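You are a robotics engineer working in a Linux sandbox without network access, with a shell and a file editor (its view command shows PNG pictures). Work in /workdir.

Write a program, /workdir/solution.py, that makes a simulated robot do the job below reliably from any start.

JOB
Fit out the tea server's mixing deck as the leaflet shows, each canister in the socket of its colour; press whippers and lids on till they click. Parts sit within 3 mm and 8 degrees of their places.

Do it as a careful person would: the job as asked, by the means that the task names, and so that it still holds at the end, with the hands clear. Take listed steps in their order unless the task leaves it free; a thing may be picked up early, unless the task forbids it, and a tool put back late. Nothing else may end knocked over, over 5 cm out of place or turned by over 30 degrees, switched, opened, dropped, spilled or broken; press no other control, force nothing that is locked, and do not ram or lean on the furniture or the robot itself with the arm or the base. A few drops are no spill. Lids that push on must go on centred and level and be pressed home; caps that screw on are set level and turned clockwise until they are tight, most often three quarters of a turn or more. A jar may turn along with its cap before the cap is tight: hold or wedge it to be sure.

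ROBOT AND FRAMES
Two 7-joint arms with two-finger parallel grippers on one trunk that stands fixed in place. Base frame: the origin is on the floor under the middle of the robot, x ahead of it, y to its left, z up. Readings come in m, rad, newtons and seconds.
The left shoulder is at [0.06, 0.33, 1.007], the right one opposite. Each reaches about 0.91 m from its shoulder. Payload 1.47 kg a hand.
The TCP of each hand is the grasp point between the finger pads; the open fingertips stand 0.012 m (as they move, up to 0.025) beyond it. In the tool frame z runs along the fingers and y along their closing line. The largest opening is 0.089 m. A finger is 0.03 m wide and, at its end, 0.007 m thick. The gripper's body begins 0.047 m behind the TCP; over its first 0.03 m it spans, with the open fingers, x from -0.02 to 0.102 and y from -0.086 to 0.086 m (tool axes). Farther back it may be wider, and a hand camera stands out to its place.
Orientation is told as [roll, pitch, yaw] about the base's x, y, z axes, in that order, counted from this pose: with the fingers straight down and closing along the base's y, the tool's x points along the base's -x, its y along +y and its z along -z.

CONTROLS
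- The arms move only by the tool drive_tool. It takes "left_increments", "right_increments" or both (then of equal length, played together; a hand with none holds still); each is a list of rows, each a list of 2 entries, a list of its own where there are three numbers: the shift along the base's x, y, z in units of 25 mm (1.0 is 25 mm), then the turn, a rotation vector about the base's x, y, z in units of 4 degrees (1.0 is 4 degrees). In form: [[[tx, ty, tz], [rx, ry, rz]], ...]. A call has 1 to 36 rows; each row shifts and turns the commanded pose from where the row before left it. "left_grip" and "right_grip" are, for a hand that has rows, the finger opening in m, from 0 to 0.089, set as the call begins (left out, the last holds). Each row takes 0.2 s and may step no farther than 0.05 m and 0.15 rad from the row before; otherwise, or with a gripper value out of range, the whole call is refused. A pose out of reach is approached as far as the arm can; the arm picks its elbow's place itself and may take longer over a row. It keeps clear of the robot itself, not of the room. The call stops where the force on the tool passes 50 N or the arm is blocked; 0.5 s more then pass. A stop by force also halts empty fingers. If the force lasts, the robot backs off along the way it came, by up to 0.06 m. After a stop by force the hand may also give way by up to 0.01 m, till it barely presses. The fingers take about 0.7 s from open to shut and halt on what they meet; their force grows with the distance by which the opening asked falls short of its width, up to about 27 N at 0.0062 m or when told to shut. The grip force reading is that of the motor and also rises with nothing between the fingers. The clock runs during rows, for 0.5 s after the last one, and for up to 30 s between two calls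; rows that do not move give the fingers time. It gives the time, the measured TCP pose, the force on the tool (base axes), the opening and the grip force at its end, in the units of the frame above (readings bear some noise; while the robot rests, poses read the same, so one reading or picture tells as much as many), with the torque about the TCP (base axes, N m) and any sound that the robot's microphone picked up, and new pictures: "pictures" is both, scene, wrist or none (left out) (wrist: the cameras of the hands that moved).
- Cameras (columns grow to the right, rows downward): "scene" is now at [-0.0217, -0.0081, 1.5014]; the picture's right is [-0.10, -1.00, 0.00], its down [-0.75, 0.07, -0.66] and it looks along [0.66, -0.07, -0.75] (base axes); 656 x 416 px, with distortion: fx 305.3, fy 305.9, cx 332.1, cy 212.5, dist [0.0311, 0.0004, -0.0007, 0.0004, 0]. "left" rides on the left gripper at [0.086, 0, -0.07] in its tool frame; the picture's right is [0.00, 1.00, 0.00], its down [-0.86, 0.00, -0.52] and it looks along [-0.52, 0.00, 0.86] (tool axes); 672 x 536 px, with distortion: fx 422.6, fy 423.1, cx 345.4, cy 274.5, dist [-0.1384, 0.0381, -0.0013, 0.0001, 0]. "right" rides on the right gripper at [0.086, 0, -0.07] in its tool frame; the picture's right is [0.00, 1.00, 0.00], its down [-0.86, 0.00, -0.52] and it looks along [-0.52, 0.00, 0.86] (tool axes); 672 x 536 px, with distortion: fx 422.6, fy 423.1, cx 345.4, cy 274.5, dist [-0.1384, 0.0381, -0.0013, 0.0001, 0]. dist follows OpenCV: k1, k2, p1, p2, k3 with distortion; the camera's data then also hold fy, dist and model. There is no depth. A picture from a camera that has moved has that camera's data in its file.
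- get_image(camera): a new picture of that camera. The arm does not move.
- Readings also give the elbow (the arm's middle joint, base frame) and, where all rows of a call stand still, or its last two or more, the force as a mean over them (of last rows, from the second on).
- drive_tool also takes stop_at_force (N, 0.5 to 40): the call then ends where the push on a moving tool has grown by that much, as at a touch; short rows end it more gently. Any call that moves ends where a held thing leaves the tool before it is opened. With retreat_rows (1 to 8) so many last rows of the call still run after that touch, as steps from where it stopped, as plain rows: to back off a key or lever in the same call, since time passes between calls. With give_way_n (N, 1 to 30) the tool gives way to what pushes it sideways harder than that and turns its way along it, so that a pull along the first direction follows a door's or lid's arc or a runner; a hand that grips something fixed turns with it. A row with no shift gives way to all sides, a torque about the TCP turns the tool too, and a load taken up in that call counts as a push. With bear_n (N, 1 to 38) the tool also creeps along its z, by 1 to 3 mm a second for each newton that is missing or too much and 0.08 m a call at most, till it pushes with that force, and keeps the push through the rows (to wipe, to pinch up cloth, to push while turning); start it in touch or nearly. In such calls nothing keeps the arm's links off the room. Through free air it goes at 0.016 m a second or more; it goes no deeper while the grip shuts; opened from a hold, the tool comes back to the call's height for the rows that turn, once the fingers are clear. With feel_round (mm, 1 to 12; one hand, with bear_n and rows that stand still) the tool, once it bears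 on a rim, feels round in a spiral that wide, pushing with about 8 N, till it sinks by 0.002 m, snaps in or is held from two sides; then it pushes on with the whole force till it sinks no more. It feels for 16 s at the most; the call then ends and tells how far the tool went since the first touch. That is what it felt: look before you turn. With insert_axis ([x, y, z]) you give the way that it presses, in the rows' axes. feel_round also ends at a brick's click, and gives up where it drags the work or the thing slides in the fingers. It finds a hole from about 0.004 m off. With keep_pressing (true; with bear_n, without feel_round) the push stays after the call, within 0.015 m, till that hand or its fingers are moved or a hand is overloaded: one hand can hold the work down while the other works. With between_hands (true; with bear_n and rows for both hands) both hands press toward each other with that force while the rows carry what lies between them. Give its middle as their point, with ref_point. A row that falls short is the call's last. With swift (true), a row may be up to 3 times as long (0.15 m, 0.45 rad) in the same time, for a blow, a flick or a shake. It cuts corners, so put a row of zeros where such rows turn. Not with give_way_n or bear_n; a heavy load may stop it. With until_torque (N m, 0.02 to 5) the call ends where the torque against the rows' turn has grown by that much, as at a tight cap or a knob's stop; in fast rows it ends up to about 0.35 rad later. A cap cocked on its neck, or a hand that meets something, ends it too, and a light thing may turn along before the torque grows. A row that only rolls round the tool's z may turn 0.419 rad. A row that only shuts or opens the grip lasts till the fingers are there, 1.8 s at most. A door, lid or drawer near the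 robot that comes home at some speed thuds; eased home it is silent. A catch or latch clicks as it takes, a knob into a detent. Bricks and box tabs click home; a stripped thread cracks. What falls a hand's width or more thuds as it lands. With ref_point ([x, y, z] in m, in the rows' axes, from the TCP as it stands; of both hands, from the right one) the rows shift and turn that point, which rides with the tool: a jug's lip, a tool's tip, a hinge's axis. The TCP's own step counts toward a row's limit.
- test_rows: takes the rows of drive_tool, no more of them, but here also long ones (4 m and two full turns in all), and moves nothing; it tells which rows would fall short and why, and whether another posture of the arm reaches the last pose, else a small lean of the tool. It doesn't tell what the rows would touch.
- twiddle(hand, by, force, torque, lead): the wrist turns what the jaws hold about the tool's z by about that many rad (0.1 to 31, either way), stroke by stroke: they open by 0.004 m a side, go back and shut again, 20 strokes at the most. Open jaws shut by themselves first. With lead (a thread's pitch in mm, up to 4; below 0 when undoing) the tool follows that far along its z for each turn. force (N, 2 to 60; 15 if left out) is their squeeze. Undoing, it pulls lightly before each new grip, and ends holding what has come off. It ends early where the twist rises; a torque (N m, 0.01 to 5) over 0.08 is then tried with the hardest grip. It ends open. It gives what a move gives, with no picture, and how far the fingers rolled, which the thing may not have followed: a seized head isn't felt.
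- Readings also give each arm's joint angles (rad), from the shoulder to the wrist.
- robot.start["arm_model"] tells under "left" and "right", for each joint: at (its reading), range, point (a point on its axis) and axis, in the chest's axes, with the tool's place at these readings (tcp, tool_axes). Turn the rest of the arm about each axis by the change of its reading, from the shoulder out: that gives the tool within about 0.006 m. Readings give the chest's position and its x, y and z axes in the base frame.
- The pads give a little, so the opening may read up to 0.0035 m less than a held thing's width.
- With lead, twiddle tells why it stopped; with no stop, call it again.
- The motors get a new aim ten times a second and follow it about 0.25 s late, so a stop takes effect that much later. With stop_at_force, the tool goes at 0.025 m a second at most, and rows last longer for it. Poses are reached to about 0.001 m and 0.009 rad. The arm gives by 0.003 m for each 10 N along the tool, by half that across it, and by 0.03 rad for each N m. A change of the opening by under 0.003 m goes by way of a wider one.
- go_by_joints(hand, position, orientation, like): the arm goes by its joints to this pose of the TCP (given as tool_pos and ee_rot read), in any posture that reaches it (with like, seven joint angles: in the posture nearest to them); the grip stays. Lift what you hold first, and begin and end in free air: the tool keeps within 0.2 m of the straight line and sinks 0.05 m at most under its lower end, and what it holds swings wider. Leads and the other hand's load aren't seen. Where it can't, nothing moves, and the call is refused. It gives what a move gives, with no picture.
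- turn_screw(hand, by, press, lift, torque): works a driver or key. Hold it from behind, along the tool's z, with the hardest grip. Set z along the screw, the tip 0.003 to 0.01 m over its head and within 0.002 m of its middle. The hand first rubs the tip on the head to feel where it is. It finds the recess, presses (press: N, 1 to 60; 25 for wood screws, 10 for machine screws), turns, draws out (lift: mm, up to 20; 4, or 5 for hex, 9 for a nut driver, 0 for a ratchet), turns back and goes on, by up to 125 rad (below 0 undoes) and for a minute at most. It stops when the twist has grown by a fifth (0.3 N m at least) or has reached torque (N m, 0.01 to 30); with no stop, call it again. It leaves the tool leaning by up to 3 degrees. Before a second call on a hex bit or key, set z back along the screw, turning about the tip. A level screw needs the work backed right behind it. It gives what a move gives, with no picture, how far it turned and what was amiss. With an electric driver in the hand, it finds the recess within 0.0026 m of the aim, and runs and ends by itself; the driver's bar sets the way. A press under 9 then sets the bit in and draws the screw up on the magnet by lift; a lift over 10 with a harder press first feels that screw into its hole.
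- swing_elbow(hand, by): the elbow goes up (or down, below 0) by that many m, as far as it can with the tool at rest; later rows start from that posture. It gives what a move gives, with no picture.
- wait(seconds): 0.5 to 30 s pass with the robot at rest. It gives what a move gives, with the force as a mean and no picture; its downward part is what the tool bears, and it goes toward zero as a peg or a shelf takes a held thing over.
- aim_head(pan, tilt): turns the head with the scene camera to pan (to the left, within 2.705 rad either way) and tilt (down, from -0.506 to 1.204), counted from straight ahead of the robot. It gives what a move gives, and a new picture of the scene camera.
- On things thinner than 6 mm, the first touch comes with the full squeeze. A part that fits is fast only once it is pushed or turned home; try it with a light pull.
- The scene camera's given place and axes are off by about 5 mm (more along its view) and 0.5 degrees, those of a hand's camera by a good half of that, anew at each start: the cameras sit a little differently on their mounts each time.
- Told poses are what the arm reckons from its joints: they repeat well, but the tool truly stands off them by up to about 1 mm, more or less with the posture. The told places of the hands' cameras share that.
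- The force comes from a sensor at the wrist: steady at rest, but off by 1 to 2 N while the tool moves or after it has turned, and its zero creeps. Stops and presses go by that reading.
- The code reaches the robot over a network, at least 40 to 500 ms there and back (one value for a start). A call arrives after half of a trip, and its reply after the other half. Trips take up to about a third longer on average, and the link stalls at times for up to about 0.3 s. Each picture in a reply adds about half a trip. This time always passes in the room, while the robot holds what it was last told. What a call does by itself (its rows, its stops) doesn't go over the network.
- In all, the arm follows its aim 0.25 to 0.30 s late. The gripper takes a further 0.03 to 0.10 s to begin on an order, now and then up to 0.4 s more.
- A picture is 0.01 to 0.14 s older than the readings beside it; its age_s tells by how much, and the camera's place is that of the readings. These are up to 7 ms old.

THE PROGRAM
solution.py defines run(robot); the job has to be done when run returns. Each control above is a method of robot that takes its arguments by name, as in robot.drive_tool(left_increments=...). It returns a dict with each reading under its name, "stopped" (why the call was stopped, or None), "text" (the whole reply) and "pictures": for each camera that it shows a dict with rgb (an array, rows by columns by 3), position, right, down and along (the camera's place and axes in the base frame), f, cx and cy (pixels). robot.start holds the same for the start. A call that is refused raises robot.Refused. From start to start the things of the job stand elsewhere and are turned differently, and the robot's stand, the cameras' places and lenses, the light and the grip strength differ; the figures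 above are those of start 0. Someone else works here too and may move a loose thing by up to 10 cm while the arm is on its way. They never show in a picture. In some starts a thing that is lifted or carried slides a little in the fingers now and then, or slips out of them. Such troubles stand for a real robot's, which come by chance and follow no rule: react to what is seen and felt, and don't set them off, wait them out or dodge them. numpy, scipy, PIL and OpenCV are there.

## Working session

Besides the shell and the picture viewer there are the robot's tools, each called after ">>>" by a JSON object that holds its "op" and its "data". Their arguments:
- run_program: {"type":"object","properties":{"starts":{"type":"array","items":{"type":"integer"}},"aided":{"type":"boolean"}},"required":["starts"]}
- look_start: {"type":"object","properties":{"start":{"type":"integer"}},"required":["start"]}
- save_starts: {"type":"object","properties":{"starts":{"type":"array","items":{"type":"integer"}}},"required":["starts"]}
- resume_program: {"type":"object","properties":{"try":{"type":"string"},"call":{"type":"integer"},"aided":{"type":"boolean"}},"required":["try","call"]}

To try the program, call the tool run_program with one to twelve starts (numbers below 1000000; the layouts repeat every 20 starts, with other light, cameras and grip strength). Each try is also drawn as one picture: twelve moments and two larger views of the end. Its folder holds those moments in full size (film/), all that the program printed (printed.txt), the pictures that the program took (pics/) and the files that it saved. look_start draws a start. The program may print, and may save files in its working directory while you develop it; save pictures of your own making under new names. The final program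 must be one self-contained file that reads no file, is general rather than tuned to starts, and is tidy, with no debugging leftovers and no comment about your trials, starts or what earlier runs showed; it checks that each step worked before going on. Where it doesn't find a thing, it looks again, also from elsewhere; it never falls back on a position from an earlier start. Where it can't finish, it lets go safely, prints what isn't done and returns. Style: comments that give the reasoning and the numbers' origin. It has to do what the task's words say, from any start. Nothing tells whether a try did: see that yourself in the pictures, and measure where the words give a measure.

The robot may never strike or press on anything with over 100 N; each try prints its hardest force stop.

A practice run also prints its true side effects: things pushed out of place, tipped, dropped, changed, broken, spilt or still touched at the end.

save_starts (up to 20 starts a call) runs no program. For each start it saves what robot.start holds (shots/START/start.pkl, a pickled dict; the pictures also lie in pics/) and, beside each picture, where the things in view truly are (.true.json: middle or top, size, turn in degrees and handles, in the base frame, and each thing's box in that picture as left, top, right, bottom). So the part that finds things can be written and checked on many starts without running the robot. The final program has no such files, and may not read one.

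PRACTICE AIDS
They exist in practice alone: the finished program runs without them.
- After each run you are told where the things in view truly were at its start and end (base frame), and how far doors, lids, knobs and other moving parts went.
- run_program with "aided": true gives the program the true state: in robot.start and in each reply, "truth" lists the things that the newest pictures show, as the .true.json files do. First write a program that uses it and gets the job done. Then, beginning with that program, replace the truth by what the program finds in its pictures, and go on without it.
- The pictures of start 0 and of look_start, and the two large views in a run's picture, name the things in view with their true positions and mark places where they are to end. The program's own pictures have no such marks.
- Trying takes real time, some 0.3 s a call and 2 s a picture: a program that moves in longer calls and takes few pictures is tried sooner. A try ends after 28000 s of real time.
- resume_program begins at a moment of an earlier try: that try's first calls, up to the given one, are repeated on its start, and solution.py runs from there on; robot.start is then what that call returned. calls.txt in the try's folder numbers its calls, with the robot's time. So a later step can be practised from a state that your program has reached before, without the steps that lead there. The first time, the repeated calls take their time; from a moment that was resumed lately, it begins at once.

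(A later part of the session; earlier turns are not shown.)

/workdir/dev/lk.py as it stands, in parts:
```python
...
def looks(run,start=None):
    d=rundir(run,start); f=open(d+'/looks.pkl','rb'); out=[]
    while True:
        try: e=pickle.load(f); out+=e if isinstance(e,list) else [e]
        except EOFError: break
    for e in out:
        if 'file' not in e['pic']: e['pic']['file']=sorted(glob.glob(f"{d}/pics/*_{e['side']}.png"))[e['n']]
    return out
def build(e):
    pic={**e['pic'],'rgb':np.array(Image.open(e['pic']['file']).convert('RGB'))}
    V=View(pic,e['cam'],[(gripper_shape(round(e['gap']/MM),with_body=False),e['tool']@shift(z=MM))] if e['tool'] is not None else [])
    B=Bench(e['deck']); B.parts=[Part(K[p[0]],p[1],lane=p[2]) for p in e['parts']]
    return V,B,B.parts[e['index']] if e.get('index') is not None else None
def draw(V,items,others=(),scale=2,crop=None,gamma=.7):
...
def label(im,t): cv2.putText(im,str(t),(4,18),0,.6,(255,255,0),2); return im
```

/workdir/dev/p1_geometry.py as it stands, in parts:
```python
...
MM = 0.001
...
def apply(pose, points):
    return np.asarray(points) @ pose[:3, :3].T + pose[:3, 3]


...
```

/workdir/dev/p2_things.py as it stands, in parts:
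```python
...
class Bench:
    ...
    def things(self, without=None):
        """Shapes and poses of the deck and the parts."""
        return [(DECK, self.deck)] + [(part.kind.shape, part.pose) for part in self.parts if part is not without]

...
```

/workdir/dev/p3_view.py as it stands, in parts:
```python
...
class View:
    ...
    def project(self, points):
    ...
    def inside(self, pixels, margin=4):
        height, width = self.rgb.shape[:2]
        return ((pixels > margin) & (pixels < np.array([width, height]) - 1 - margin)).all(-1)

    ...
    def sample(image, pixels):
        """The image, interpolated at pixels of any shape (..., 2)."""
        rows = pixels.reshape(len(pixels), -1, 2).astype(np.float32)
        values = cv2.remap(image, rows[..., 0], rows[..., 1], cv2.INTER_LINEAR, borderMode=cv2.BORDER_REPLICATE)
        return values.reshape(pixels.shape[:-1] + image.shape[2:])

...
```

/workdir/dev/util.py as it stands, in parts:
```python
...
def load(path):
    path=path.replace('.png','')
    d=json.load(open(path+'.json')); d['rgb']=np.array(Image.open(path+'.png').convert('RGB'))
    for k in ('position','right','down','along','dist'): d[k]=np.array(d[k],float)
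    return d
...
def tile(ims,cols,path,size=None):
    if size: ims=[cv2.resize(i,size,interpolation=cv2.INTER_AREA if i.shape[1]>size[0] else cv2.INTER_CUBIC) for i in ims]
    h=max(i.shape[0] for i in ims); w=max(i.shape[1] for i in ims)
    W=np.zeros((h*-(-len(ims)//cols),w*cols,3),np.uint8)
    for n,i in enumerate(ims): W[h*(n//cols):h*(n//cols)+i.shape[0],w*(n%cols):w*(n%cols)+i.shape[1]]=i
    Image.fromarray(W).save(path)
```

>>> {"op": "run_program", "data": {"starts": [18,19,0,1,2,3], "aided": true}}

```text
start 18: the program ran to its end; ended at 352 s after 151 calls; force stops 0; side effects: none; picture: runs/012_start18/film.png
truly, at the start (base frame, m): mixing deck middle [0.687, -0.032, 0.77], turned -89.0 degrees; mixing bowl middle [0.57, -0.207, 0.767], turned -89.0 degrees; blue funnel middle [0.663, -0.204, 0.76], turned -89.0 degrees; green canister middle [0.581, 0.216, 0.791], turned -89.0 degrees; mixing bowl middle [0.572, -0.289, 0.767], turned -89.0 degrees; blue funnel middle [0.665, -0.286, 0.76], turned -89.0 degrees; brown canister middle [0.579, 0.298, 0.791], turned -89.0 degrees; mixing bowl middle [0.574, -0.371, 0.767], turned -89.0 degrees; blue funnel middle [0.667, -0.368, 0.76], turned -89.0 degrees; red canister middle [0.583, 0.134, 0.791], turned -89.0 degrees; yellow whipper middle [0.734, -0.203, 0.769], turned -89.0 degrees; canister lid middle [0.718, 0.137, 0.758], turned -89.0 degrees; yellow whipper middle [0.736, -0.285, 0.769], turned -89.0 degrees; canister lid middle [0.716, 0.219, 0.758], turned -89.0 degrees; yellow whipper middle [0.738, -0.367, 0.769], turned -89.0 degrees; canister lid middle [0.714, 0.301, 0.758], turned -89.0 degrees
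truly, at the end (base frame, m): mixing deck middle [0.687, -0.032, 0.77], turned -89.0 degrees; mixing bowl middle [0.64, 0.046, 0.787], turned -89.0 degrees; blue funnel middle [0.663, -0.204, 0.76], turned -89.0 degrees; green canister middle [0.581, 0.216, 0.791], turned -89.0 degrees; mixing bowl middle [0.642, -0.033, 0.787], turned -89.0 degrees; blue funnel middle [0.665, -0.286, 0.76], turned -89.0 degrees; brown canister middle [0.579, 0.298, 0.791], turned -89.0 degrees; mixing bowl middle [0.643, -0.11, 0.787], turned -89.0 degrees; blue funnel middle [0.667, -0.368, 0.76], turned -89.0 degrees; red canister middle [0.583, 0.134, 0.791], turned -89.0 degrees; yellow whipper middle [0.649, 0.046, 0.797], turned -85.0 degrees; canister lid middle [0.718, 0.137, 0.758], turned -89.0 degrees; yellow whipper middle [0.736, -0.285, 0.769], turned -89.0 degrees; canister lid middle [0.716, 0.219, 0.758], turned -89.0 degrees; yellow whipper middle [0.738, -0.367, 0.769], turned -89.0 degrees; canister lid middle [0.714, 0.301, 0.758], turned -89.0 degrees
Trouble: the whipper slipped out of the right hand
Stopped: not to be found: whipper
Not done (counted from the left): whipper 1, whipper 2, whipper 3, funnel 1, funnel 2, funnel 3, canister 3, canister 2, canister 1, lid 1, lid 2, lid 3

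start 19: the program ran to its end; ended at 567 s after 306 calls; force stops 0; side effects: none; picture: runs/012_start19/film.png
truly, at the start (base frame, m): mixing deck middle [0.691, -0.072, 0.77], turned -90.0 degrees; mixing bowl middle [0.57, -0.244, 0.767], turned -90.0 degrees; blue funnel middle [0.663, -0.244, 0.76], turned -90.0 degrees; green canister middle [0.59, 0.178, 0.791], turned -90.0 degrees; mixing bowl middle [0.57, -0.326, 0.767], turned -90.0 degrees; blue funnel middle [0.663, -0.326, 0.76], turned -90.0 degrees; brown canister middle [0.59, 0.26, 0.791], turned -90.0 degrees; mixing bowl middle [0.57, -0.408, 0.767], turned -90.0 degrees; blue funnel middle [0.663, -0.408, 0.76], turned -90.0 degrees; red canister middle [0.59, 0.096, 0.791], turned -90.0 degrees; yellow whipper middle [0.734, -0.244, 0.769], turned -90.0 degrees; canister lid middle [0.726, 0.096, 0.758], turned -90.0 degrees; yellow whipper middle [0.734, -0.326, 0.769], turned -90.0 degrees; canister lid middle [0.726, 0.178, 0.758], turned -90.0 degrees; canister lid middle [0.726, 0.26, 0.758], turned -90.0 degrees; beige work board middle [0.691, -0.072, 0.745], turned -90.0 degrees
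truly, at the end (base frame, m): mixing deck middle [0.691, -0.072, 0.77], turned -90.0 degrees; mixing bowl middle [0.645, 0.006, 0.787], turned -91.0 degrees; blue funnel middle [0.655, 0.006, 0.808], turned -89.0 degrees; green canister middle [0.708, 0.006, 0.811], turned -90.0 degrees; mixing bowl middle [0.646, -0.072, 0.787], turned -90.0 degrees; blue funnel middle [0.655, -0.072, 0.808], turned -91.0 degrees; brown canister middle [0.708, -0.072, 0.811], turned -90.0 degrees; mixing bowl middle [0.646, -0.15, 0.787], turned -90.0 degrees; blue funnel middle [0.655, -0.15, 0.808], turned -90.0 degrees; red canister middle [0.708, -0.15, 0.811], turned -90.0 degrees; canister lid middle [0.734, -0.15, 0.854], turned -90.0 degrees; canister lid middle [0.734, 0.006, 0.854], turned -90.0 degrees; canister lid middle [0.734, -0.072, 0.854], turned -90.0 degrees; beige work board middle [0.691, -0.072, 0.745], turned -90.0 degrees
Trouble: the whipper slipped out of the right hand
Trouble: the funnel slipped out of the right hand
Trouble: the canister slipped out of the right hand
All parts are fitted.

start 0: the program ran to its end; ended at 1449 s after 845 calls; force stops 0; side effects: none; picture: runs/012_start0/film.png
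truly, at the start (base frame, m): mixing deck middle [0.695, -0.03, 0.77], turned -90.0 degrees; mixing bowl middle [0.574, -0.202, 0.767], turned -90.0 degrees; blue funnel middle [0.667, -0.202, 0.76], turned -90.0 degrees; green canister middle [0.594, 0.22, 0.791], turned -90.0 degrees; mixing bowl middle [0.574, -0.284, 0.767], turned -90.0 degrees; blue funnel middle [0.667, -0.284, 0.76], turned -90.0 degrees; brown canister middle [0.594, 0.302, 0.791], turned -90.0 degrees; mixing bowl middle [0.574, -0.366, 0.767], turned -90.0 degrees; blue funnel middle [0.667, -0.366, 0.76], turned -90.0 degrees; red canister middle [0.594, 0.138, 0.791], turned -90.0 degrees; yellow whipper middle [0.738, -0.202, 0.769], turned -90.0 degrees; canister lid middle [0.73, 0.138, 0.758], turned -90.0 degrees; yellow whipper middle [0.738, -0.284, 0.769], turned -90.0 degrees; canister lid middle [0.73, 0.22, 0.758], turned -90.0 degrees; yellow whipper middle [0.738, -0.366, 0.769], turned -90.0 degrees; canister lid middle [0.73, 0.302, 0.758], turned -90.0 degrees
truly, at the end (base frame, m): mixing deck middle [0.695, -0.03, 0.77], turned -90.0 degrees; mixing bowl middle [0.649, 0.048, 0.787], turned -90.0 degrees; blue funnel middle [0.659, 0.049, 0.808], turned -90.0 degrees; green canister middle [0.756, 0.231, 0.793], turned -3.0 degrees; mixing bowl middle [0.65, -0.03, 0.787], turned -90.0 degrees; blue funnel middle [0.659, -0.03, 0.808], turned -90.0 degrees; brown canister middle [0.712, -0.029, 0.811], turned -90.0 degrees; mixing bowl middle [0.649, -0.108, 0.787], turned -90.0 degrees; blue funnel middle [0.658, -0.107, 0.808], turned -90.0 degrees; red canister middle [0.712, -0.108, 0.811], turned -90.0 degrees; yellow whipper middle [0.658, 0.048, 0.795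], turned -90.0 degrees; canister lid middle [0.73, 0.144, 0.758], turned -90.0 degrees; yellow whipper middle [0.658, -0.03, 0.795], turned -76.0 degrees; canister lid middle [0.728, 0.241, 0.758], turned -89.0 degrees; yellow whipper middle [0.658, -0.108, 0.795], turned -90.0 degrees; canister lid middle [0.73, 0.302, 0.758], turned -90.0 degrees
Trouble: the bowl slipped out of the right hand
Trouble: the whipper slipped out of the right hand
Trouble: the canister slipped out of the left hand
Stopped: too much has gone wrong
Not done (counted from the left): canister 1, lid 1, lid 2, lid 3

start 1: the program ran to its end; ended at 386 s after 232 calls; force stops 0; side effects: none; picture: runs/012_start1/film.png
truly, at the start (base frame, m): mixing deck middle [0.691, -0.016, 0.77], turned -91.0 degrees; mixing bowl middle [0.566, -0.186, 0.767], turned -91.0 degrees; blue funnel middle [0.659, -0.188, 0.76], turned -91.0 degrees; green canister middle [0.594, 0.236, 0.791], turned -91.0 degrees; mixing bowl middle [0.565, -0.268, 0.767], turned -91.0 degrees; blue funnel middle [0.658, -0.27, 0.76], turned -91.0 degrees; brown canister middle [0.596, 0.318, 0.791], turned -91.0 degrees; mixing bowl middle [0.564, -0.35, 0.767], turned -91.0 degrees; blue funnel middle [0.657, -0.352, 0.76], turned -91.0 degrees; red canister middle [0.593, 0.154, 0.791], turned -91.0 degrees; yellow whipper middle [0.73, -0.189, 0.769], turned -91.0 degrees; canister lid middle [0.728, 0.151, 0.758], turned -91.0 degrees; yellow whipper middle [0.729, -0.271, 0.769], turned -91.0 degrees; canister lid middle [0.73, 0.233, 0.758], turned -91.0 degrees; yellow whipper middle [0.728, -0.353, 0.769], turned -91.0 degrees; canister lid middle [0.731, 0.315, 0.758], turned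 -91.0 degrees
truly, at the end (base frame, m): mixing deck middle [0.691, -0.016, 0.77], turned -91.0 degrees; mixing bowl middle [0.646, 0.062, 0.787], turned -92.0 degrees; blue funnel middle [0.67, -0.205, 0.76], turned 84.0 degrees; green canister middle [0.594, 0.236, 0.791], turned -91.0 degrees; mixing bowl middle [0.645, -0.015, 0.787], turned -91.0 degrees; blue funnel middle [0.655, -0.016, 0.808], turned -48.0 degrees; brown canister middle [0.596, 0.318, 0.791], turned -91.0 degrees; mixing bowl middle [0.644, -0.094, 0.787], turned -90.0 degrees; blue funnel middle [0.656, 0.062, 0.808], turned -92.0 degrees; red canister middle [0.593, 0.154, 0.791], turned -91.0 degrees; canister lid middle [0.728, 0.151, 0.758], turned -91.0 degrees; canister lid middle [0.73, 0.233, 0.758], turned -91.0 degrees; yellow whipper middle [0.652, -0.094, 0.795], turned -92.0 degrees; canister lid middle [0.731, 0.315, 0.758], turned -91.0 degrees
Trouble: the bowl slipped out of the right hand
Trouble: the funnel slipped out of the right hand
Trouble: the funnel is no longer where it was
Trouble: the funnel is no longer where it was
Trouble: the funnel is no longer where it was
Trouble: the funnel is no longer where it was
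Trouble: the funnel is no longer where it was
Trouble: the funnel is no longer where it was
Trouble: the funnel is no longer where it was
Trouble: the funnel is no longer where it was
Trouble: the funnel is no longer where it was
Trouble: the funnel is no longer where it was
Trouble: the funnel is no longer where it was
Trouble: the funnel is no longer where it was
Trouble: the funnel is no longer where it was
Stopped: too much has gone wrong
Not done (counted from the left): funnel 3, canister 3, canister 2, canister 1, lid 1, lid 2, lid 3

start 2: the program ran to its end; ended at 678 s after 332 calls; force stops 0; side effects: none; picture: runs/012_start2/film.png
truly, at the start (base frame, m): mixing deck middle [0.689, -0.025, 0.77], turned -91.0 degrees; mixing bowl middle [0.565, -0.195, 0.767], turned -91.0 degrees; blue funnel middle [0.658, -0.197, 0.76], turned -91.0 degrees; green canister middle [0.593, 0.226, 0.791], turned -91.0 degrees; mixing bowl middle [0.564, -0.277, 0.767], turned -91.0 degrees; blue funnel middle [0.657, -0.279, 0.76], turned -91.0 degrees; brown canister middle [0.595, 0.308, 0.791], turned -91.0 degrees; mixing bowl middle [0.563, -0.359, 0.767], turned -91.0 degrees; blue funnel middle [0.656, -0.361, 0.76], turned -91.0 degrees; red canister middle [0.592, 0.144, 0.791], turned -91.0 degrees; yellow whipper middle [0.729, -0.198, 0.769], turned -91.0 degrees; canister lid middle [0.727, 0.142, 0.758], turned -91.0 degrees; yellow whipper middle [0.728, -0.28, 0.769], turned -91.0 degrees; canister lid middle [0.729, 0.224, 0.758], turned -91.0 degrees; yellow whipper middle [0.727, -0.362, 0.769], turned -91.0 degrees; canister lid middle [0.73, 0.306, 0.758], turned -91.0 degrees
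truly, at the end (base frame, m): mixing deck middle [0.69, -0.025, 0.77], turned -91.0 degrees; mixing bowl middle [0.645, 0.054, 0.787], turned -90.0 degrees; blue funnel middle [0.653, 0.054, 0.808], turned -89.0 degrees; green canister middle [0.843, -0.031, 0.774], turned 151.0 degrees; mixing bowl middle [0.644, -0.024, 0.787], turned -90.0 degrees; blue funnel middle [0.654, -0.024, 0.808], turned -92.0 degrees; brown canister middle [0.707, -0.025, 0.811], turned -91.0 degrees; mixing bowl middle [0.642, -0.103, 0.787], turned -93.0 degrees; blue funnel middle [0.652, -0.103, 0.808], turned -92.0 degrees; red canister middle [0.705, -0.103, 0.811], turned -91.0 degrees; yellow whipper middle [0.653, -0.025, 0.795], turned -170.0 degrees; canister lid middle [0.727, 0.142, 0.758], turned -91.0 degrees; yellow whipper middle [0.654, 0.053, 0.795], turned -92.0 degrees; canister lid middle [0.729, 0.224, 0.758], turned -91.0 degrees; yellow whipper middle [0.651, -0.103, 0.795], turned -92.0 degrees; canister lid middle [0.73, 0.306, 0.758], turned -91.0 degrees
Trouble: the bowl slipped out of the right hand
Trouble: the right hand did not get there (stopped in row 11 (right hand): the force on the tool changed by as much as was asked; the commanded pose now lies on the row's line, as far along as the tool got)
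Trouble: the whipper slipped out of the right hand
Trouble: the canister slipped out of the left hand
Trouble: the right hand did not get there (out of reach)
Trouble: the right hand did not get there (out of reach)
Trouble: the right hand did not get there (out of reach)
Trouble: the right hand did not get there (out of reach)
Trouble: the right hand did not get there (out of reach)
Trouble: the right hand did not get there (out of reach)
Trouble: the right hand did not get there (out of reach)
Trouble: the right hand did not get there (out of reach)
Trouble: the right hand did not get there (out of reach)
Trouble: the right hand did not get there (out of reach)
Trouble: the right hand did not get there (out of reach)
Stopped: too much has gone wrong
Not done (counted from the left): canister 1, lid 1, lid 2, lid 3

start 3: the program ran to its end; ended at 1429 s after 465 calls; force stops 0; side effects: none; picture: runs/012_start3/film.png
truly, at the start (base frame, m): mixing deck middle [0.689, -0.006, 0.77], turned -92.0 degrees; mixing bowl middle [0.562, -0.174, 0.767], turned -92.0 degrees; blue funnel middle [0.655, -0.177, 0.76], turned -92.0 degrees; green canister middle [0.597, 0.247, 0.791], turned -92.0 degrees; mixing bowl middle [0.56, -0.256, 0.767], turned -92.0 degrees; blue funnel middle [0.653, -0.259, 0.76], turned -92.0 degrees; brown canister middle [0.6, 0.329, 0.791], turned -92.0 degrees; mixing bowl middle [0.557, -0.338, 0.767], turned -92.0 degrees; blue funnel middle [0.65, -0.341, 0.76], turned -92.0 degrees; red canister middle [0.594, 0.165, 0.791], turned -92.0 degrees; yellow whipper middle [0.726, -0.179, 0.769], turned -92.0 degrees; canister lid middle [0.73, 0.161, 0.758], turned -92.0 degrees; yellow whipper middle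 [0.724, -0.261, 0.769], turned -92.0 degrees; canister lid middle [0.732, 0.243, 0.758], turned -92.0 degrees; yellow whipper middle [0.721, -0.343, 0.769], turned -92.0 degrees; canister lid middle [0.735, 0.325, 0.758], turned -92.0 degrees
truly, at the end (base frame, m): mixing deck middle [0.689, -0.006, 0.77], turned -92.0 degrees; mixing bowl middle [0.646, 0.073, 0.787], turned -92.0 degrees; blue funnel middle [0.656, 0.074, 0.808], turned -94.0 degrees; green canister middle [0.709, 0.072, 0.811], turned -92.0 degrees; mixing bowl middle [0.643, -0.004, 0.787], turned -92.0 degrees; blue funnel middle [0.652, -0.004, 0.808], turned -94.0 degrees; brown canister middle [0.706, -0.007, 0.811], turned -92.0 degrees; mixing bowl middle [0.641, -0.083, 0.787], turned -92.0 degrees; blue funnel middle [0.65, -0.083, 0.808], turned -93.0 degrees; red canister middle [0.703, -0.084, 0.811], turned -92.0 degrees; yellow whipper middle [0.655, 0.073, 0.795], turned -93.0 degrees; canister lid middle [0.73, 0.161, 0.758], turned -92.0 degrees; yellow whipper middle [0.652, -0.005, 0.795], turned -94.0 degrees; canister lid middle [0.736, 0.036, 0.794], turned -92.0 degrees; yellow whipper middle [0.65, -0.083, 0.795], turned -94.0 degrees; canister lid middle [0.735, 0.325, 0.758], turned -92.0 degrees
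Trouble: the bowl slipped out of the right hand
Trouble: the canister slipped out of the right hand
Trouble: the lid slipped out of the left hand
Trouble: the right hand did not get there (out of reach)
Trouble: the right hand did not get there (out of reach)
Trouble: the right hand did not get there (out of reach)
Trouble: the right hand did not get there (out of reach)
Trouble: the right hand did not get there (out of reach)
Trouble: the right hand did not get there (out of reach)
Trouble: the right hand did not get there (out of reach)
Trouble: the right hand did not get there (out of reach)
Trouble: the right hand did not get there (out of reach)
Trouble: the right hand did not get there (out of reach)
Trouble: the right hand did not get there (out of reach)
Trouble: the right hand did not get there (out of reach)
Stopped: too much has gone wrong
Not done (counted from the left): lid 1, lid 2, lid 3
```

```bash
cd /workdir/dev; f(){ grep -E "STAGED|TRUE|TROUBLE|fallen|rescue|aside|examine|gone|inspect" ../runs/012_start$1/log.txt | cut -c1-170; }; echo 18; f 18 | head -24; echo 19; f 19 | grep -v "fallen"
```

```text
18
 73  147 inspect deck 0.99 0.70 [-0.3 0.3 0.3 -0.2 4.3 -0.3]
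 73  147 inspect bowl 1 0.75 0.93 0.24 [-1.0 0.6 -0.3]
 73  147 inspect bowl 0 0.95 0.85 -0.45 [-1.0 0.3 0.1]
 73  147 inspect bowl 2 0.96 0.83 -0.96 [-0.6 -0.0 0.0]
 78  156 STAGED whipper 15 15 False
 82  165 TROUBLE the whipper slipped out of the right hand
 92  184 examine [647.3 45.2 894.3] 3
 92  184 TRUE [0.649, 0.046, 0.797] y5 t0 z[0.777, 0.816] [0.736, -0.285, 0.769] y1 t0 z[0.75, 0.789] [0.738, -0.367, 0.769] y1 t0 z[0.75, 0.789]
 92  184 fallen whipper 100.38 0.96 87.17 False <649.3 46.0 778.9 y-0.0 l0.2> [649.4 46.0 798.1]
 92  184 fallen whipper 46.56 0.96 86.95 False <649.3 46.0 779.0 y-102.8 l0.3> [649.4 45.9 798.1]
 92  184 fallen whipper 35.41 0.69 14.79 False <658.1 45.4 756.5 y0.1 l8.2> [660.8 46.0 775.5]
 92  184 fallen whipper 34.04 0.95 84.82 False <649.3 46.0 778.9 y102.8 l0.3> [649.4 46.0 798.1]
 92  184 fallen whipper 32.26 0.96 88.85 False <649.3 46.0 778.9 y-154.3 l0.2> [649.4 45.9 798.1]
 92  184 fallen whipper 31.78 0.82 25.56 False <649 46 781 h129 t3> [650.2 45.7 762.1]
 92  184 fallen whipper 30.25 0.80 23.93 False <649 46 781 h-129 t5> [650.5 46.7 762.1]
 92  184 fallen whipper 30.14 0.59 3.97 False <656.6 45.5 758.0 y51.2 l4.9> [658.1 45.9 777.1]
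 92  184 fallen whipper 30.12 0.60 7.13 False <644.4 45.3 765.7 y0.0 l27.2> [653.2 45.7 782.7]
 92  184 fallen whipper 29.25 0.77 20.32 False <649 46 781 h121 t7> [650.9 44.5 761.6]
 92  184 fallen whipper 28.77 0.55 0.68 False <653.8 38.0 771.2 y120.0 l29.6> [649.5 46.4 787.8]
 92  184 fallen whipper 27.73 0.60 5.31 False <661.5 37.0 762.2 y179.9 l32.3> [651.5 35.1 778.4]
 92  184 fallen whipper 26.98 0.79 22.53 False <649 46 781 h-121 t6> [650.6 47.2 762.3]
 92  184 fallen whipper 26.62 0.55 0.45 False <652 41 794 h-13 t46> [638.8 44.5 780.2]
 92  184 fallen whipper 26.36 0.60 8.95 True <655.8 32.1 788.3 y-58.4 l100.6> [648.7 49.6 784.8]
 92  184 fallen whipper 26.06 0.85 27.59 False <649 46 781 h-180 t4> [650.4 46.2 762.0]
19
 73  136 inspect deck 0.99 0.69 [-0.2 0.2 0.3 0.0 4.5 0.6]
 73  136 inspect bowl 2 0.99 0.82 -0.26 [-0.9 -0.2 -0.3]
 73  136 inspect bowl 0 0.94 0.84 0.15 [-0.7 0.3 -0.1]
 73  136 inspect bowl 1 0.79 0.92 0.42 [-1.0 0.1 -0.1]
 92  171 STAGED whipper 10 15 False
 96  179 TROUBLE the whipper slipped out of the right hand
128  230 STAGED funnel 5 16 False
132  236 TROUBLE the funnel slipped out of the right hand
176  299 inspect deck 0.98 0.69 [-0.1 0.2 0.2 0.0 3.8 -0.8]
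176  299 inspect funnel 2 0.99 0.88 0 [-0.3 0.5 -0.2]
176  299 inspect funnel 1 0.91 0.90 0 [-0.1 0.3 -0.4]
176  299 inspect funnel 0 0.94 0.88 0 [-0.3 0.2 -0.0]
181  307 STAGED canister 13 19 True
185  316 TROUBLE the canister slipped out of the right hand
195  335 examine [794.4 -131.0 799.5] 3
195  335 TRUE [0.59, 0.178, 0.791] y0 t0 z[0.75, 0.832] [0.59, 0.26, 0.791] y0 t0 z[0.75, 0.832] [0.739, -0.136, 0.821] y26 t0 z[0.78, 0.862]
195  335 == rescue canister right 1.02 66.00 <763 -124 828 h25 t10> <752 -245 797 h0 t10> <751.3 -245.4 750.3 y0.0 l0.0>
201  378 aside <751.3 -245.4 750.3 y0.0 l0.0> <752 -245 796 h0 t10>
250  463 inspect deck 0.91 0.38 [0.2 -0.3 0.0 3.3 0.7 1.5]
250  463 inspect funnel 2 1.00 0.73 0 [0.1 -0.2 -0.4]
250  463 inspect funnel 1 0.95 0.77 0 [-0.1 0.1 -0.5]
250  463 inspect canister 1 0.98 0.67 0.13 [1.0 -0.6 -0.3]
250  463 inspect canister 0 1.00 0.56 -0.06 [0.5 -0.1 0.2]
250  463 inspect funnel 0 0.98 0.72 0 [-0.2 -0.4 -0.2]
250  463 inspect canister 2 0.99 0.57 0.31 [0.9 -0.3 -0.2]
304  562 inspect deck 0.96 0.38 [0.2 -0.4 -0.3 -0.2 0.1 1.3]
304  562 inspect funnel 2 1.00 0.73 0 [0.1 -0.0 -0.3]
304  562 inspect funnel 1 0.97 0.76 0 [-0.0 0.2 -0.5]
304  562 inspect funnel 0 0.98 0.73 0 [-0.1 -0.4 -0.3]
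```

```bash
cd /workdir/dev; f(){ grep -E "STAGED|TRUE|TROUBLE|rescue|aside|examine|gone" ../runs/012_start$1/log.txt | sed -E 's/\[[^]]*\] y-?[0-9]+ t0 z\[0.75, [0-9.]*\] ?//g' | cut -c1-190; }; echo 0; f 0 | head -36; echo 1; f 1 | head -12;
```

```text
0
 63  116 STAGED bowl 8 14 False
 67  122 TROUBLE the bowl slipped out of the right hand
102  179 STAGED whipper 5 15 False
106  185 TROUBLE the whipper slipped out of the right hand
206  340 STAGED canister 11 17 False
210  347 TROUBLE the canister slipped out of the left hand
213  349 gone lid 0.48 0.77 <730.1 219.1 750.2 y0.1 l0.0>
219  365 examine [781.3 214.8 799.4] 3
219  365 TRUE [0.757, 0.231, 0.794] y87 t90 z[0.75, 0.838] [0.712, -0.029, 0.811] y0 t0 z[0.77, 0.852] [0.712, -0.108, 0.811] y0 t0 z[0.77, 0.852]
219  365 == rescue lid left 1.03 66.00 <727 138 777 h0 t10> <725 143 777 h0 t10> <729.2 143.2 750.2 y0.0 l0.0>
224  403 aside <729.2 143.2 750.2 y0.0 l0.0> <725 143 777 h-0 t10>
231  415 == rescue lid left 1.01 66.00 <726 142 777 h-0 t10> <725 143 777 h-0 t10> <729.2 143.2 750.2 y-180.0 l0.0>
236  422 aside <729.2 143.2 750.2 y-180.0 l0.0> <725 143 777 h0 t10>
243  434 == rescue lid left 1.01 66.00 <726 143 777 h-0 t10> <725 143 777 h-0 t10> <729.2 143.2 750.2 y-180.0 l0.0>
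248  441 aside <729.2 143.2 750.2 y-180.0 l0.0> <725 143 776 h-0 t10>
255  453 == rescue lid left 1.01 66.00 <725 143 777 h2 t10> <725 143 777 h0 t10> <729.2 143.2 750.2 y0.0 l0.0>
260  461 aside <729.2 143.2 750.2 y0.0 l0.0> <726 143 777 h0 t10>
267  473 == rescue lid left 1.02 66.00 <728 141 777 h1 t10> <725 143 777 h0 t10> <729.2 143.2 750.2 y0.0 l0.0>
272  480 aside <729.2 143.2 750.2 y0.0 l0.0> <725 143 777 h-0 t10>
279  492 == rescue lid left 1.01 66.00 <726 142 777 h0 t10> <725 143 777 h0 t10> <729.2 143.2 750.2 y0.0 l0.0>
284  501 aside <729.2 143.2 750.2 y0.0 l0.0> <725 143 776 h0 t10>
291  513 == rescue lid left 1.01 66.00 <726 143 777 h1 t10> <725 143 777 h0 t10> <729.2 143.2 750.2 y0.0 l0.0>
296  522 aside <729.2 143.2 750.2 y0.0 l0.0> <725 143 776 h-0 t10>
303  534 == rescue lid left 1.01 66.00 <725 142 777 h-1 t10> <725 143 777 h-0 t10> <729.2 143.2 750.2 y-180.0 l0.0>
308  542 aside <729.2 143.2 750.2 y-180.0 l0.0> <725 143 777 h0 t10>
315  554 == rescue lid left 1.02 66.00 <727 142 777 h0 t10> <725 143 777 h0 t10> <729.2 143.2 750.2 y0.0 l0.0>
320  562 aside <729.2 143.2 750.2 y0.0 l0.0> <724 143 777 h0 t10>
327  573 == rescue lid left 1.01 66.00 <726 143 777 h0 t10> <725 143 777 h0 t10> <729.2 143.2 750.2 y0.0 l0.0>
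332  581 aside <729.2 143.2 750.2 y0.0 l0.0> <725 143 776 h-0 t10>
339  593 == rescue lid left 1.01 66.00 <725 143 777 h0 t10> <725 143 777 h0 t10> <729.2 143.2 750.2 y0.0 l0.0>
344  600 aside <729.2 143.2 750.2 y0.0 l0.0> <725 143 777 h0 t10>
351  612 == rescue lid left 1.01 66.00 <726 142 777 h0 t10> <725 143 777 h0 t10> <729.2 143.2 750.2 y0.0 l0.0>
356  621 aside <729.2 143.2 750.2 y0.0 l0.0> <725 143 776 h0 t10>
363  633 == rescue lid left 1.01 66.00 <726 142 777 h0 t10> <725 143 777 h0 t10> <729.2 143.2 750.2 y0.0 l0.0>
368  641 aside <729.2 143.2 750.2 y0.0 l0.0> <725 143 777 h-0 t10>
375  653 == rescue lid left 1.01 66.00 <725 143 777 h-0 t10> <725 143 777 h0 t10> <729.2 143.2 750.2 y0.0 l0.0>
1
 62  125 STAGED bowl 5 14 False
 66  131 TROUBLE the bowl slipped out of the right hand
127  232 STAGED funnel 7 16 True
131  240 TROUBLE the funnel slipped out of the right hand
151  270 TROUBLE the funnel is no longer where it was
158  281 TROUBLE the funnel is no longer where it was
163  290 TROUBLE the funnel is no longer where it was
181  316 TROUBLE the funnel is no longer where it was
186  322 TROUBLE the funnel is no longer where it was
193  332 TROUBLE the funnel is no longer where it was
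198  338 TROUBLE the funnel is no longer where it was
203  344 TROUBLE the funnel is no longer where it was
```

```bash
cd /workdir/dev; f(){ grep -E "STAGED|TRUE|TROUBLE|rescue|aside|examine|gone" ../runs/012_start$1/log.txt | sed -E 's/\[[^]]*\] y-?[0-9]+ t0 z\[0.75, [0-9.]*\] ?//g' | cut -c1-190; }; echo 2; f 2 | head -30; echo 3; f 3 | head -30;
```

```text
2
 50   92 STAGED bowl 9 15 True
 54  101 TROUBLE the bowl slipped out of the right hand
 63  126 examine [615.3 -185.4 771.0] 3
 63  126 TRUE [0.645, 0.054, 0.787] y-1 t0 z[0.77, 0.804] [0.617, -0.184, 0.781] y-19 t25 z[0.75, 0.812] 
 63  126 == rescue bowl right 2.51 63.00 <617 -187 787 h-9 t15> <583 -236 777 h-0 t5> <591.2 -236.2 754.4 y-11.3 l5.0>
 70  166 aside <591.2 -236.2 754.4 y-11.3 l5.0> <583 -236 777 h0 t5>
 80  185 TROUBLE the right hand did not get there (stopped in row 11 (right hand): the force on the tool changed by as much as was asked; the commanded pose now lies on the row's line, as fa
 83  188 gone bowl 0.28 0.89 <590.8 -230.9 750.6 y-11.9 l0.0>
116  242 STAGED whipper 7 15 True
120  250 TROUBLE the whipper slipped out of the right hand
129  263 examine [707.6 -131.2 916.2] 3
129  263 TRUE [0.746, -0.102, 0.781] y73 t105 z[0.76, 0.802] 
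129  263 == rescue whipper left 48.52 19.00 <740.8 -86.5 802.1 y-123.4 l130.0> <551 -282 788 h75 t45> <546.4 -299.6 754.6 y-81.8 l15.0>
135  287 aside <546.4 -299.6 754.6 y-81.8 l15.0> <550 -282 789 h75 t45>
253  483 STAGED canister 14 17 True
257  493 TROUBLE the canister slipped out of the left hand
264  509 TROUBLE the right hand did not get there (out of reach)
270  523 TROUBLE the right hand did not get there (out of reach)
276  537 TROUBLE the right hand did not get there (out of reach)
282  553 TROUBLE the right hand did not get there (out of reach)
290  574 TROUBLE the right hand did not get there (out of reach)
296  588 TROUBLE the right hand did not get there (out of reach)
302  601 TROUBLE the right hand did not get there (out of reach)
310  623 TROUBLE the right hand did not get there (out of reach)
316  637 TROUBLE the right hand did not get there (out of reach)
322  651 TROUBLE the right hand did not get there (out of reach)
330  673 TROUBLE the right hand did not get there (out of reach)
3
 37   88 STAGED bowl 12 14 True
 41   99 TROUBLE the bowl slipped out of the right hand
 50  119 examine [495.4 12.4 770.8] 3
 50  119 TRUE [0.632, 0.023, 0.795] y-16 t22 z[0.764, 0.827] 
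 57  155 examine [637.8 28.3 892.2] 3
 57  155 TRUE [0.632, 0.023, 0.795] y-16 t22 z[0.764, 0.827] 
 57  155 == rescue bowl left 2.94 71.00 <643 21 805 h-27 t21> <557 -140 774 h-0 t0> <552.3 -140.1 750.4 y11.3 l0.0>
 62  191 aside <552.3 -140.1 750.4 y11.3 l0.0> <559 -140 778 h0 t1>
198  464 STAGED canister 18 19 False
202  474 TROUBLE the canister slipped out of the right hand
211  492 examine [726.7 -86.0 913.9] 3
211  492 TRUE [0.704, -0.085, 0.811] y-2 t0 z[0.77, 0.852]
211  492 == rescue canister right 0.70 66.00 <729 -86 818 h-2 t9> <709 -181 797 h0 t10> <707.9 -181.4 750.4 y0.0 l0.0>
216  534 aside <707.9 -181.4 750.4 y0.0 l0.0> <708 -182 797 h0 t10>
270  641 STAGED lid 13 13 True
274  654 TROUBLE the lid slipped out of the left hand
283  674 examine [494.4 44.4 760.0] 3
283  674 TRUE [0.736, 0.036, 0.794] y-2 t81 z[0.769, 0.819] 
291  708 examine [494.7 94.2 760.0] 3
291  708 TRUE [0.736, 0.036, 0.794] y-2 t81 z[0.769, 0.819] 
299  749 examine [730.4 71.8 950.2] 3
299  749 TRUE [0.736, 0.036, 0.794] y-2 t81 z[0.769, 0.819] 
309  798 examine [493.2 -15.9 760.0] 3
309  798 TRUE [0.736, 0.036, 0.794] y-2 t81 z[0.769, 0.819] 
332  866 examine [490.1 -192.1 760.0] 3
332  866 TRUE [0.736, 0.036, 0.794] y-2 t81 z[0.769, 0.819] 
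337  900 TROUBLE the right hand did not get there (out of reach)
341  906 TROUBLE the right hand did not get there (out of reach)
352  930 examine [490.6 -437.7 760.0] 3
352  930 TRUE [0.736, 0.036, 0.794] y-2 t81 z[0.769, 0.819] 
```

```bash
cd /workdir/dev; cat > t22.py <<'E'
from lk import *
ims=[]
for st,calls in [(0,(215,217,219)),(3,(295,297,299)),(1,(134,150)),(2,(79,))]:
    L=looks(12,st)
    for c in calls:
        e=min(L,key=lambda e:abs(e['call']-c)); V,B,p=build(e)
        ims.append(label(cv2.resize(draw(V,[(q.kind.shape,q.pose) for q in B.parts if q.lane is None],B.things()[:1],scale=1),None,fx=.8,fy=.8,interpolation=cv2.INTER_AREA),f'{st} {e["call"]}'))
tile(ims,3,'/tmp/a.png')
E
python3 t22.py; sed -n '/ 70  166/,/ 86 /p' ../runs/012_start2/log.txt | cut -c1-170 | head -20;  grep -E "^(13[4-9]|14[0-9]|150|151) " ../runs/012_start1/log.txt | cut -c1-150 | head
```

```text
 70  166 grip 52.80 [-0.3 0.3 0.2]
 70  166 aside <591.2 -236.2 754.4 y-11.3 l5.0> <583 -236 777 h0 t5>
 77  178 find bowl 0.68 [588.0 -236.1 771.0] 0.99 0.89 0.99 <590.2 -236.8 751.3 y-11.9 l0.1>
 77  178 nose 1.00 1.00
 77  178 == bowl 1 right 0.73 75.00 <589 -237 786 h-1 t10> <651 -26 806 h10 t10>
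 79  182 resight 0.91 0.75 [0.7 5.9 -0.6 -0.2]
 80  185 TROUBLE the right hand did not get there (stopped in row 11 (right hand): the force on the tool changed by as much as was asked; the commanded pose now lies on t
 83  188 gone bowl 0.28 0.89 <590.8 -230.9 750.6 y-11.9 l0.0>
 83  188 find bowl 0.69 [588.9 -204.8 771.0] 0.99 0.93 0.99 <591.6 -205.6 751.1 y-3.5 l0.1>
 83  188 nose 1.00 1.00
 83  188 == bowl 1 right 0.66 75.00 <590 -206 786 h8 t10> <651 -26 806 h10 t10>
 85  193 resight 0.95 0.74 [0.1 -0.0 -0.5 -0.1]
 87  196 resight 0.94 0.71 [0.1 0.2 -0.4 -0.0]
 88  198 grip 52.80 [0.2 -0.2 0.2]
 90  202 hold 0.90 0.68 [-0.3 0.5 0.4 0.6 1.8 0.5]
 90  202 seat 0.99 0.55 [0.2 -0.4 -0.0 0.0]
 92  207 push 6 [0.0 0.2 -0.4] [-1.3 -0.4 3.4] []
 96  210 check 0.99 0.64 [0.5 -0.3 0.2 -0.5 -3.2 1.6]
 96  210 == bowl 2 right 0.91 75.00 <571 -361 786 h10 t10> <650 -104 806 h10 t10>
 98  212 resight 0.95 0.75 [0.1 -0.3 -0.0 0.7]
134  242 find funnel 0.30 [667.6 -203.5 761.8] 0.87 0.89 0.90 <669.0 -204.7 748.3 y0.0 l0.1>
134  242 == funnel 0 right 1.28 76.00 <654 -352 781 h-0 t10> <654 63 829 h-1 t10>
136  245 resight 1.00 0.89 [0.6 -0.3 0.0 -0.0]
138  248 resight 0.99 0.89 [-0.3 -0.1 -0.3 -0.0]
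139  251 grip 54.10 [-0.1 -0.1 0.1]
141  256 hold 0.92 0.87 [-0.8 -0.8 -0.1 0.6 0.8 0.4]
141  256 seat 0.94 0.52 [0.0 -0.5 0.2 -0.1]
143  261 push 6 [-0.1 0.6 -0.4] [-1.0 -0.5 4.0] []
147  264 check 0.98 0.86 [0.4 -0.2 0.2 -0.1 -0.5 -0.0]
147  264 == funnel 1 right 1.42 76.00 <668 -206 781 h45 t10> <652 -16 829 h-1 t10>
```

View /tmp/a.png

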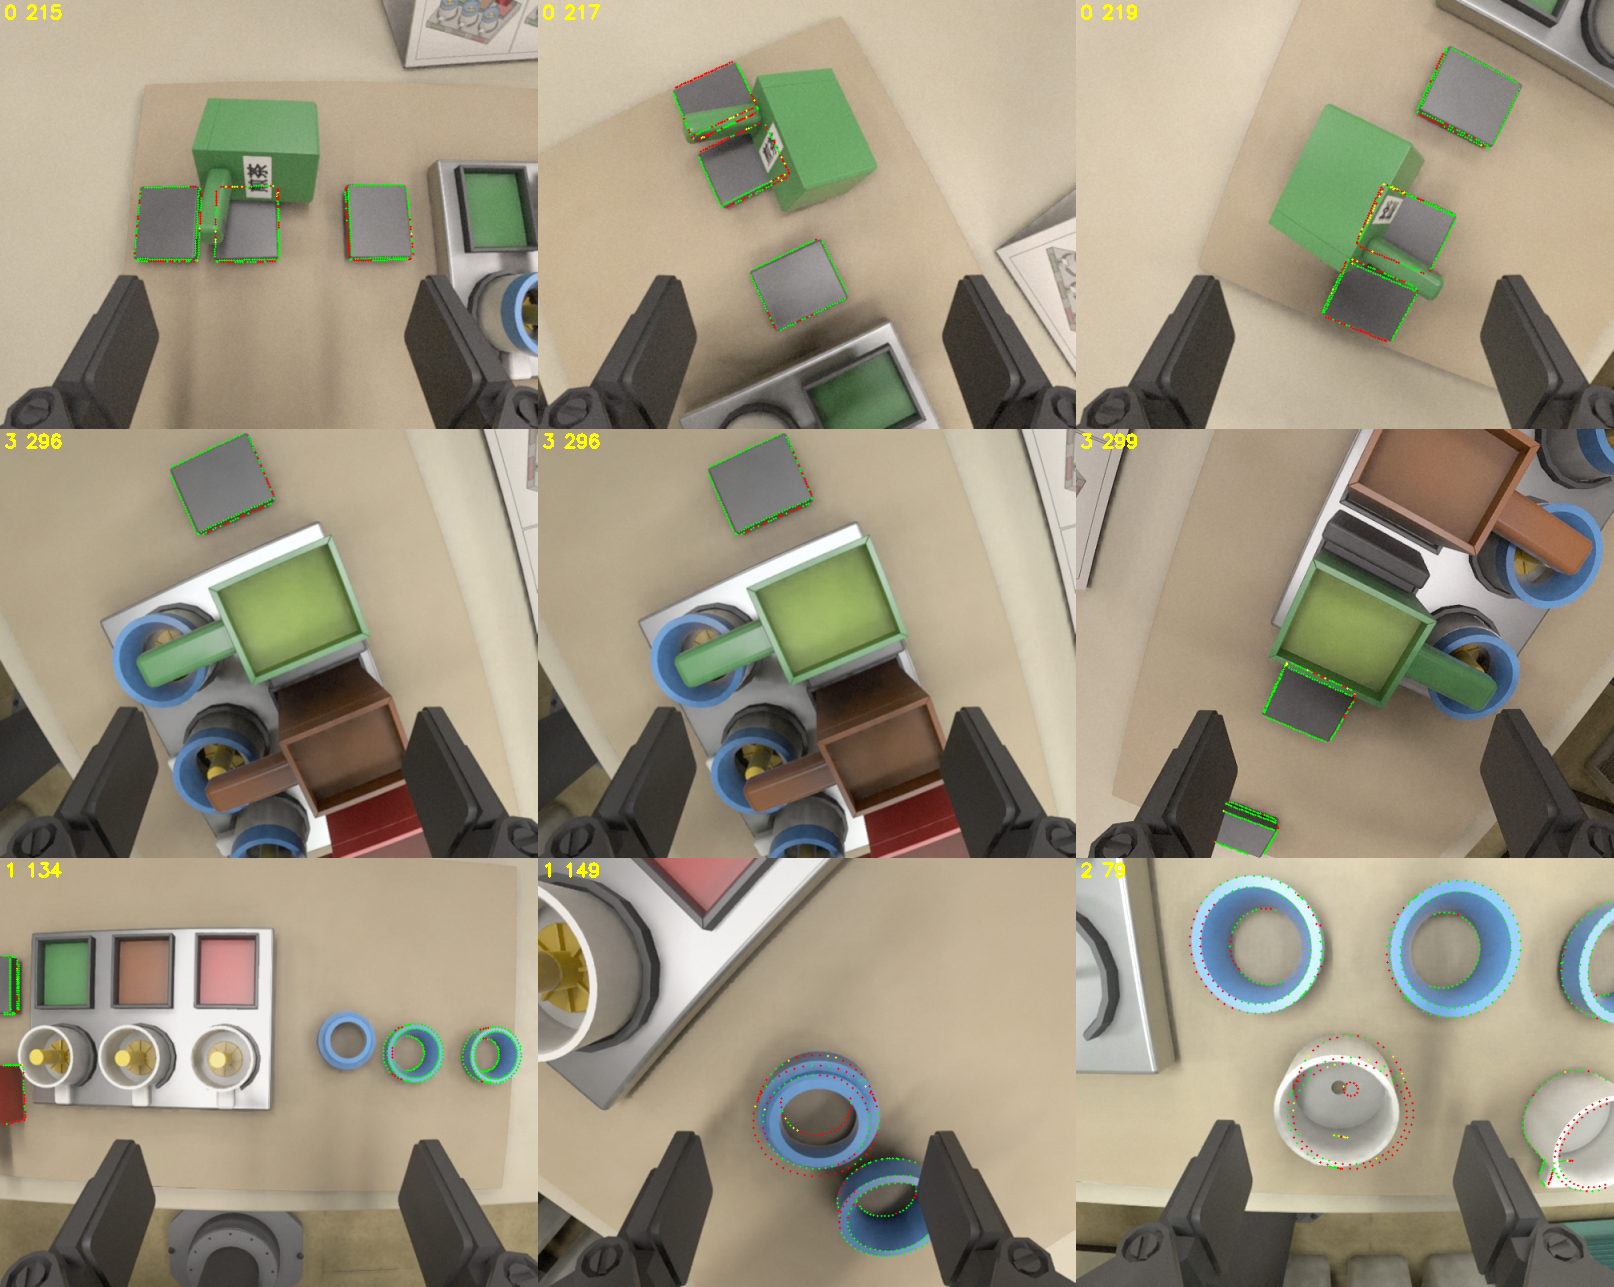

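```bash
cd /workdir/dev; python3 - <<'E'
import json,glob
for f in glob.glob('/workdir/shots/0/pics/*scene*.true.json')+glob.glob('/workdir/shots/0/*scene*.true.json'):
    d=json.load(open(f)); d=d if isinstance(d,list) else d.get('things',d)
    print([ (t['name'],t.get('size')) for t in d if 'board' in t['name'] or 'deck' in t['name']])
from lk import *
for e in looks(12,19):
    T=[t for t in e['truth'] or [] if 'board' in t['name'] or 'leaf' in t['name'] or 'table' in t['name']]
    if T: print(T); break
E
grep -E "^(299) " ../runs/012_start3/log.txt | cut -c1-150 | sort -k7 -n -r | head -8; grep -E "^(257|258|259|26[0-4]) " ../runs/012_start2/log.txt | cut -c1-150 | head
```

```text
[('mixing deck', [0.24, 0.17, 0.04])]
299  749 fallen lid 23.93 0.68 21.05 False <682.3 87.7 787.5 y178.5 l69.5> [682.6 95.2 790.2]
299  749 fallen lid 18.24 0.72 18.88 False <679.6 89.6 756.6 y177.7 l103.1> [680.1 97.3 754.8]
299  749 fallen lid 21.79 0.66 16.33 False <746 21 796 h-93 t21> [746.7 24.0 788.6]
299  749 fallen lid 26.18 0.65 15.84 False <745 21 797 h86 t19> [746.2 22.8 789.9]
299  749 fallen lid 30.54 0.65 14.79 False <696.7 91.8 785.4 y-176.0 l80.9> [697.0 99.7 786.7]
299  749 fallen lid 20.81 0.69 14.58 False <710.8 92.4 781.9 y172.3 l83.9> [711.0 100.3 782.7]
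299  749 fallen lid 18.30 0.64 12.91 False <697.0 92.3 786.3 y166.9 l83.3> [697.2 100.2 787.2]
299  749 fallen lid 17.97 0.64 11.72 False <674.5 88.9 788.6 y176.8 l72.8> [674.5 96.5 790.9]
257  493 TROUBLE the canister slipped out of the left hand
260  495 find canister 0.94 [856.9 -6.4 799.8] 0.31 0.26 0.99 <883.8 -1.9 750.6 y179.9 l0.0>
260  495 find canister 0.68 [820.6 -6.1 799.8] 0.35 0.54 0.96 <845.6 -2.0 750.3 y-178.9 l0.3>
260  495 nose 0.00 0.00
260  495 find canister 0.41 [858.5 -42.6 799.8] 0.36 0.30 0.29 <882.6 -72.6 750.5 y89.1 l0.1>
260  495 find canister 0.26 [847.8 18.3 799.8] 0.36 0.78 0.76 <819.3 -2.4 750.2 y-178.9 l0.3>
260  495 nose 0.00 0.00
260  495 find canister 0.16 [818.7 -30.8 799.8] 0.35 0.62 0.78 <840.6 -3.4 750.5 y90.0 l0.0>
260  495 nose 0.88 0.25
260  495 find canister 0.11 [863.0 -71.2 799.8] 0.32 0.25 0.17 <886.7 -91.6 750.8 y87.0 l0.1>
```

```bash
cd /workdir/dev; cat > t23.py <<'E'
from lk import *
ims=[]
for st in (0,3,19):
    L=looks(12,st); es=L[11:13]; acc=[]
    for e in es:
        V,B,_=build(e)
        y,x=np.meshgrid(np.arange(480,-480,-1.),np.arange(330,-260,-1.))
        P=apply(B.deck,np.stack([x,y,0*x],-1)*MM); px=V.project(P)
        acc.append(V.sample(V.rgb,px)*V.inside(px)[...,None])
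    im=np.where((y<0)[...,None],acc[0],acc[1]).astype(np.uint8).copy()
    cv2.rectangle(im,(480-380,330-185),(480+380,330+185),(255,0,255),1)
    ims.append(im)
tile(ims[:2],2,'/tmp/a.png')
E
python3 t23.py
```

```text
(no output)
```

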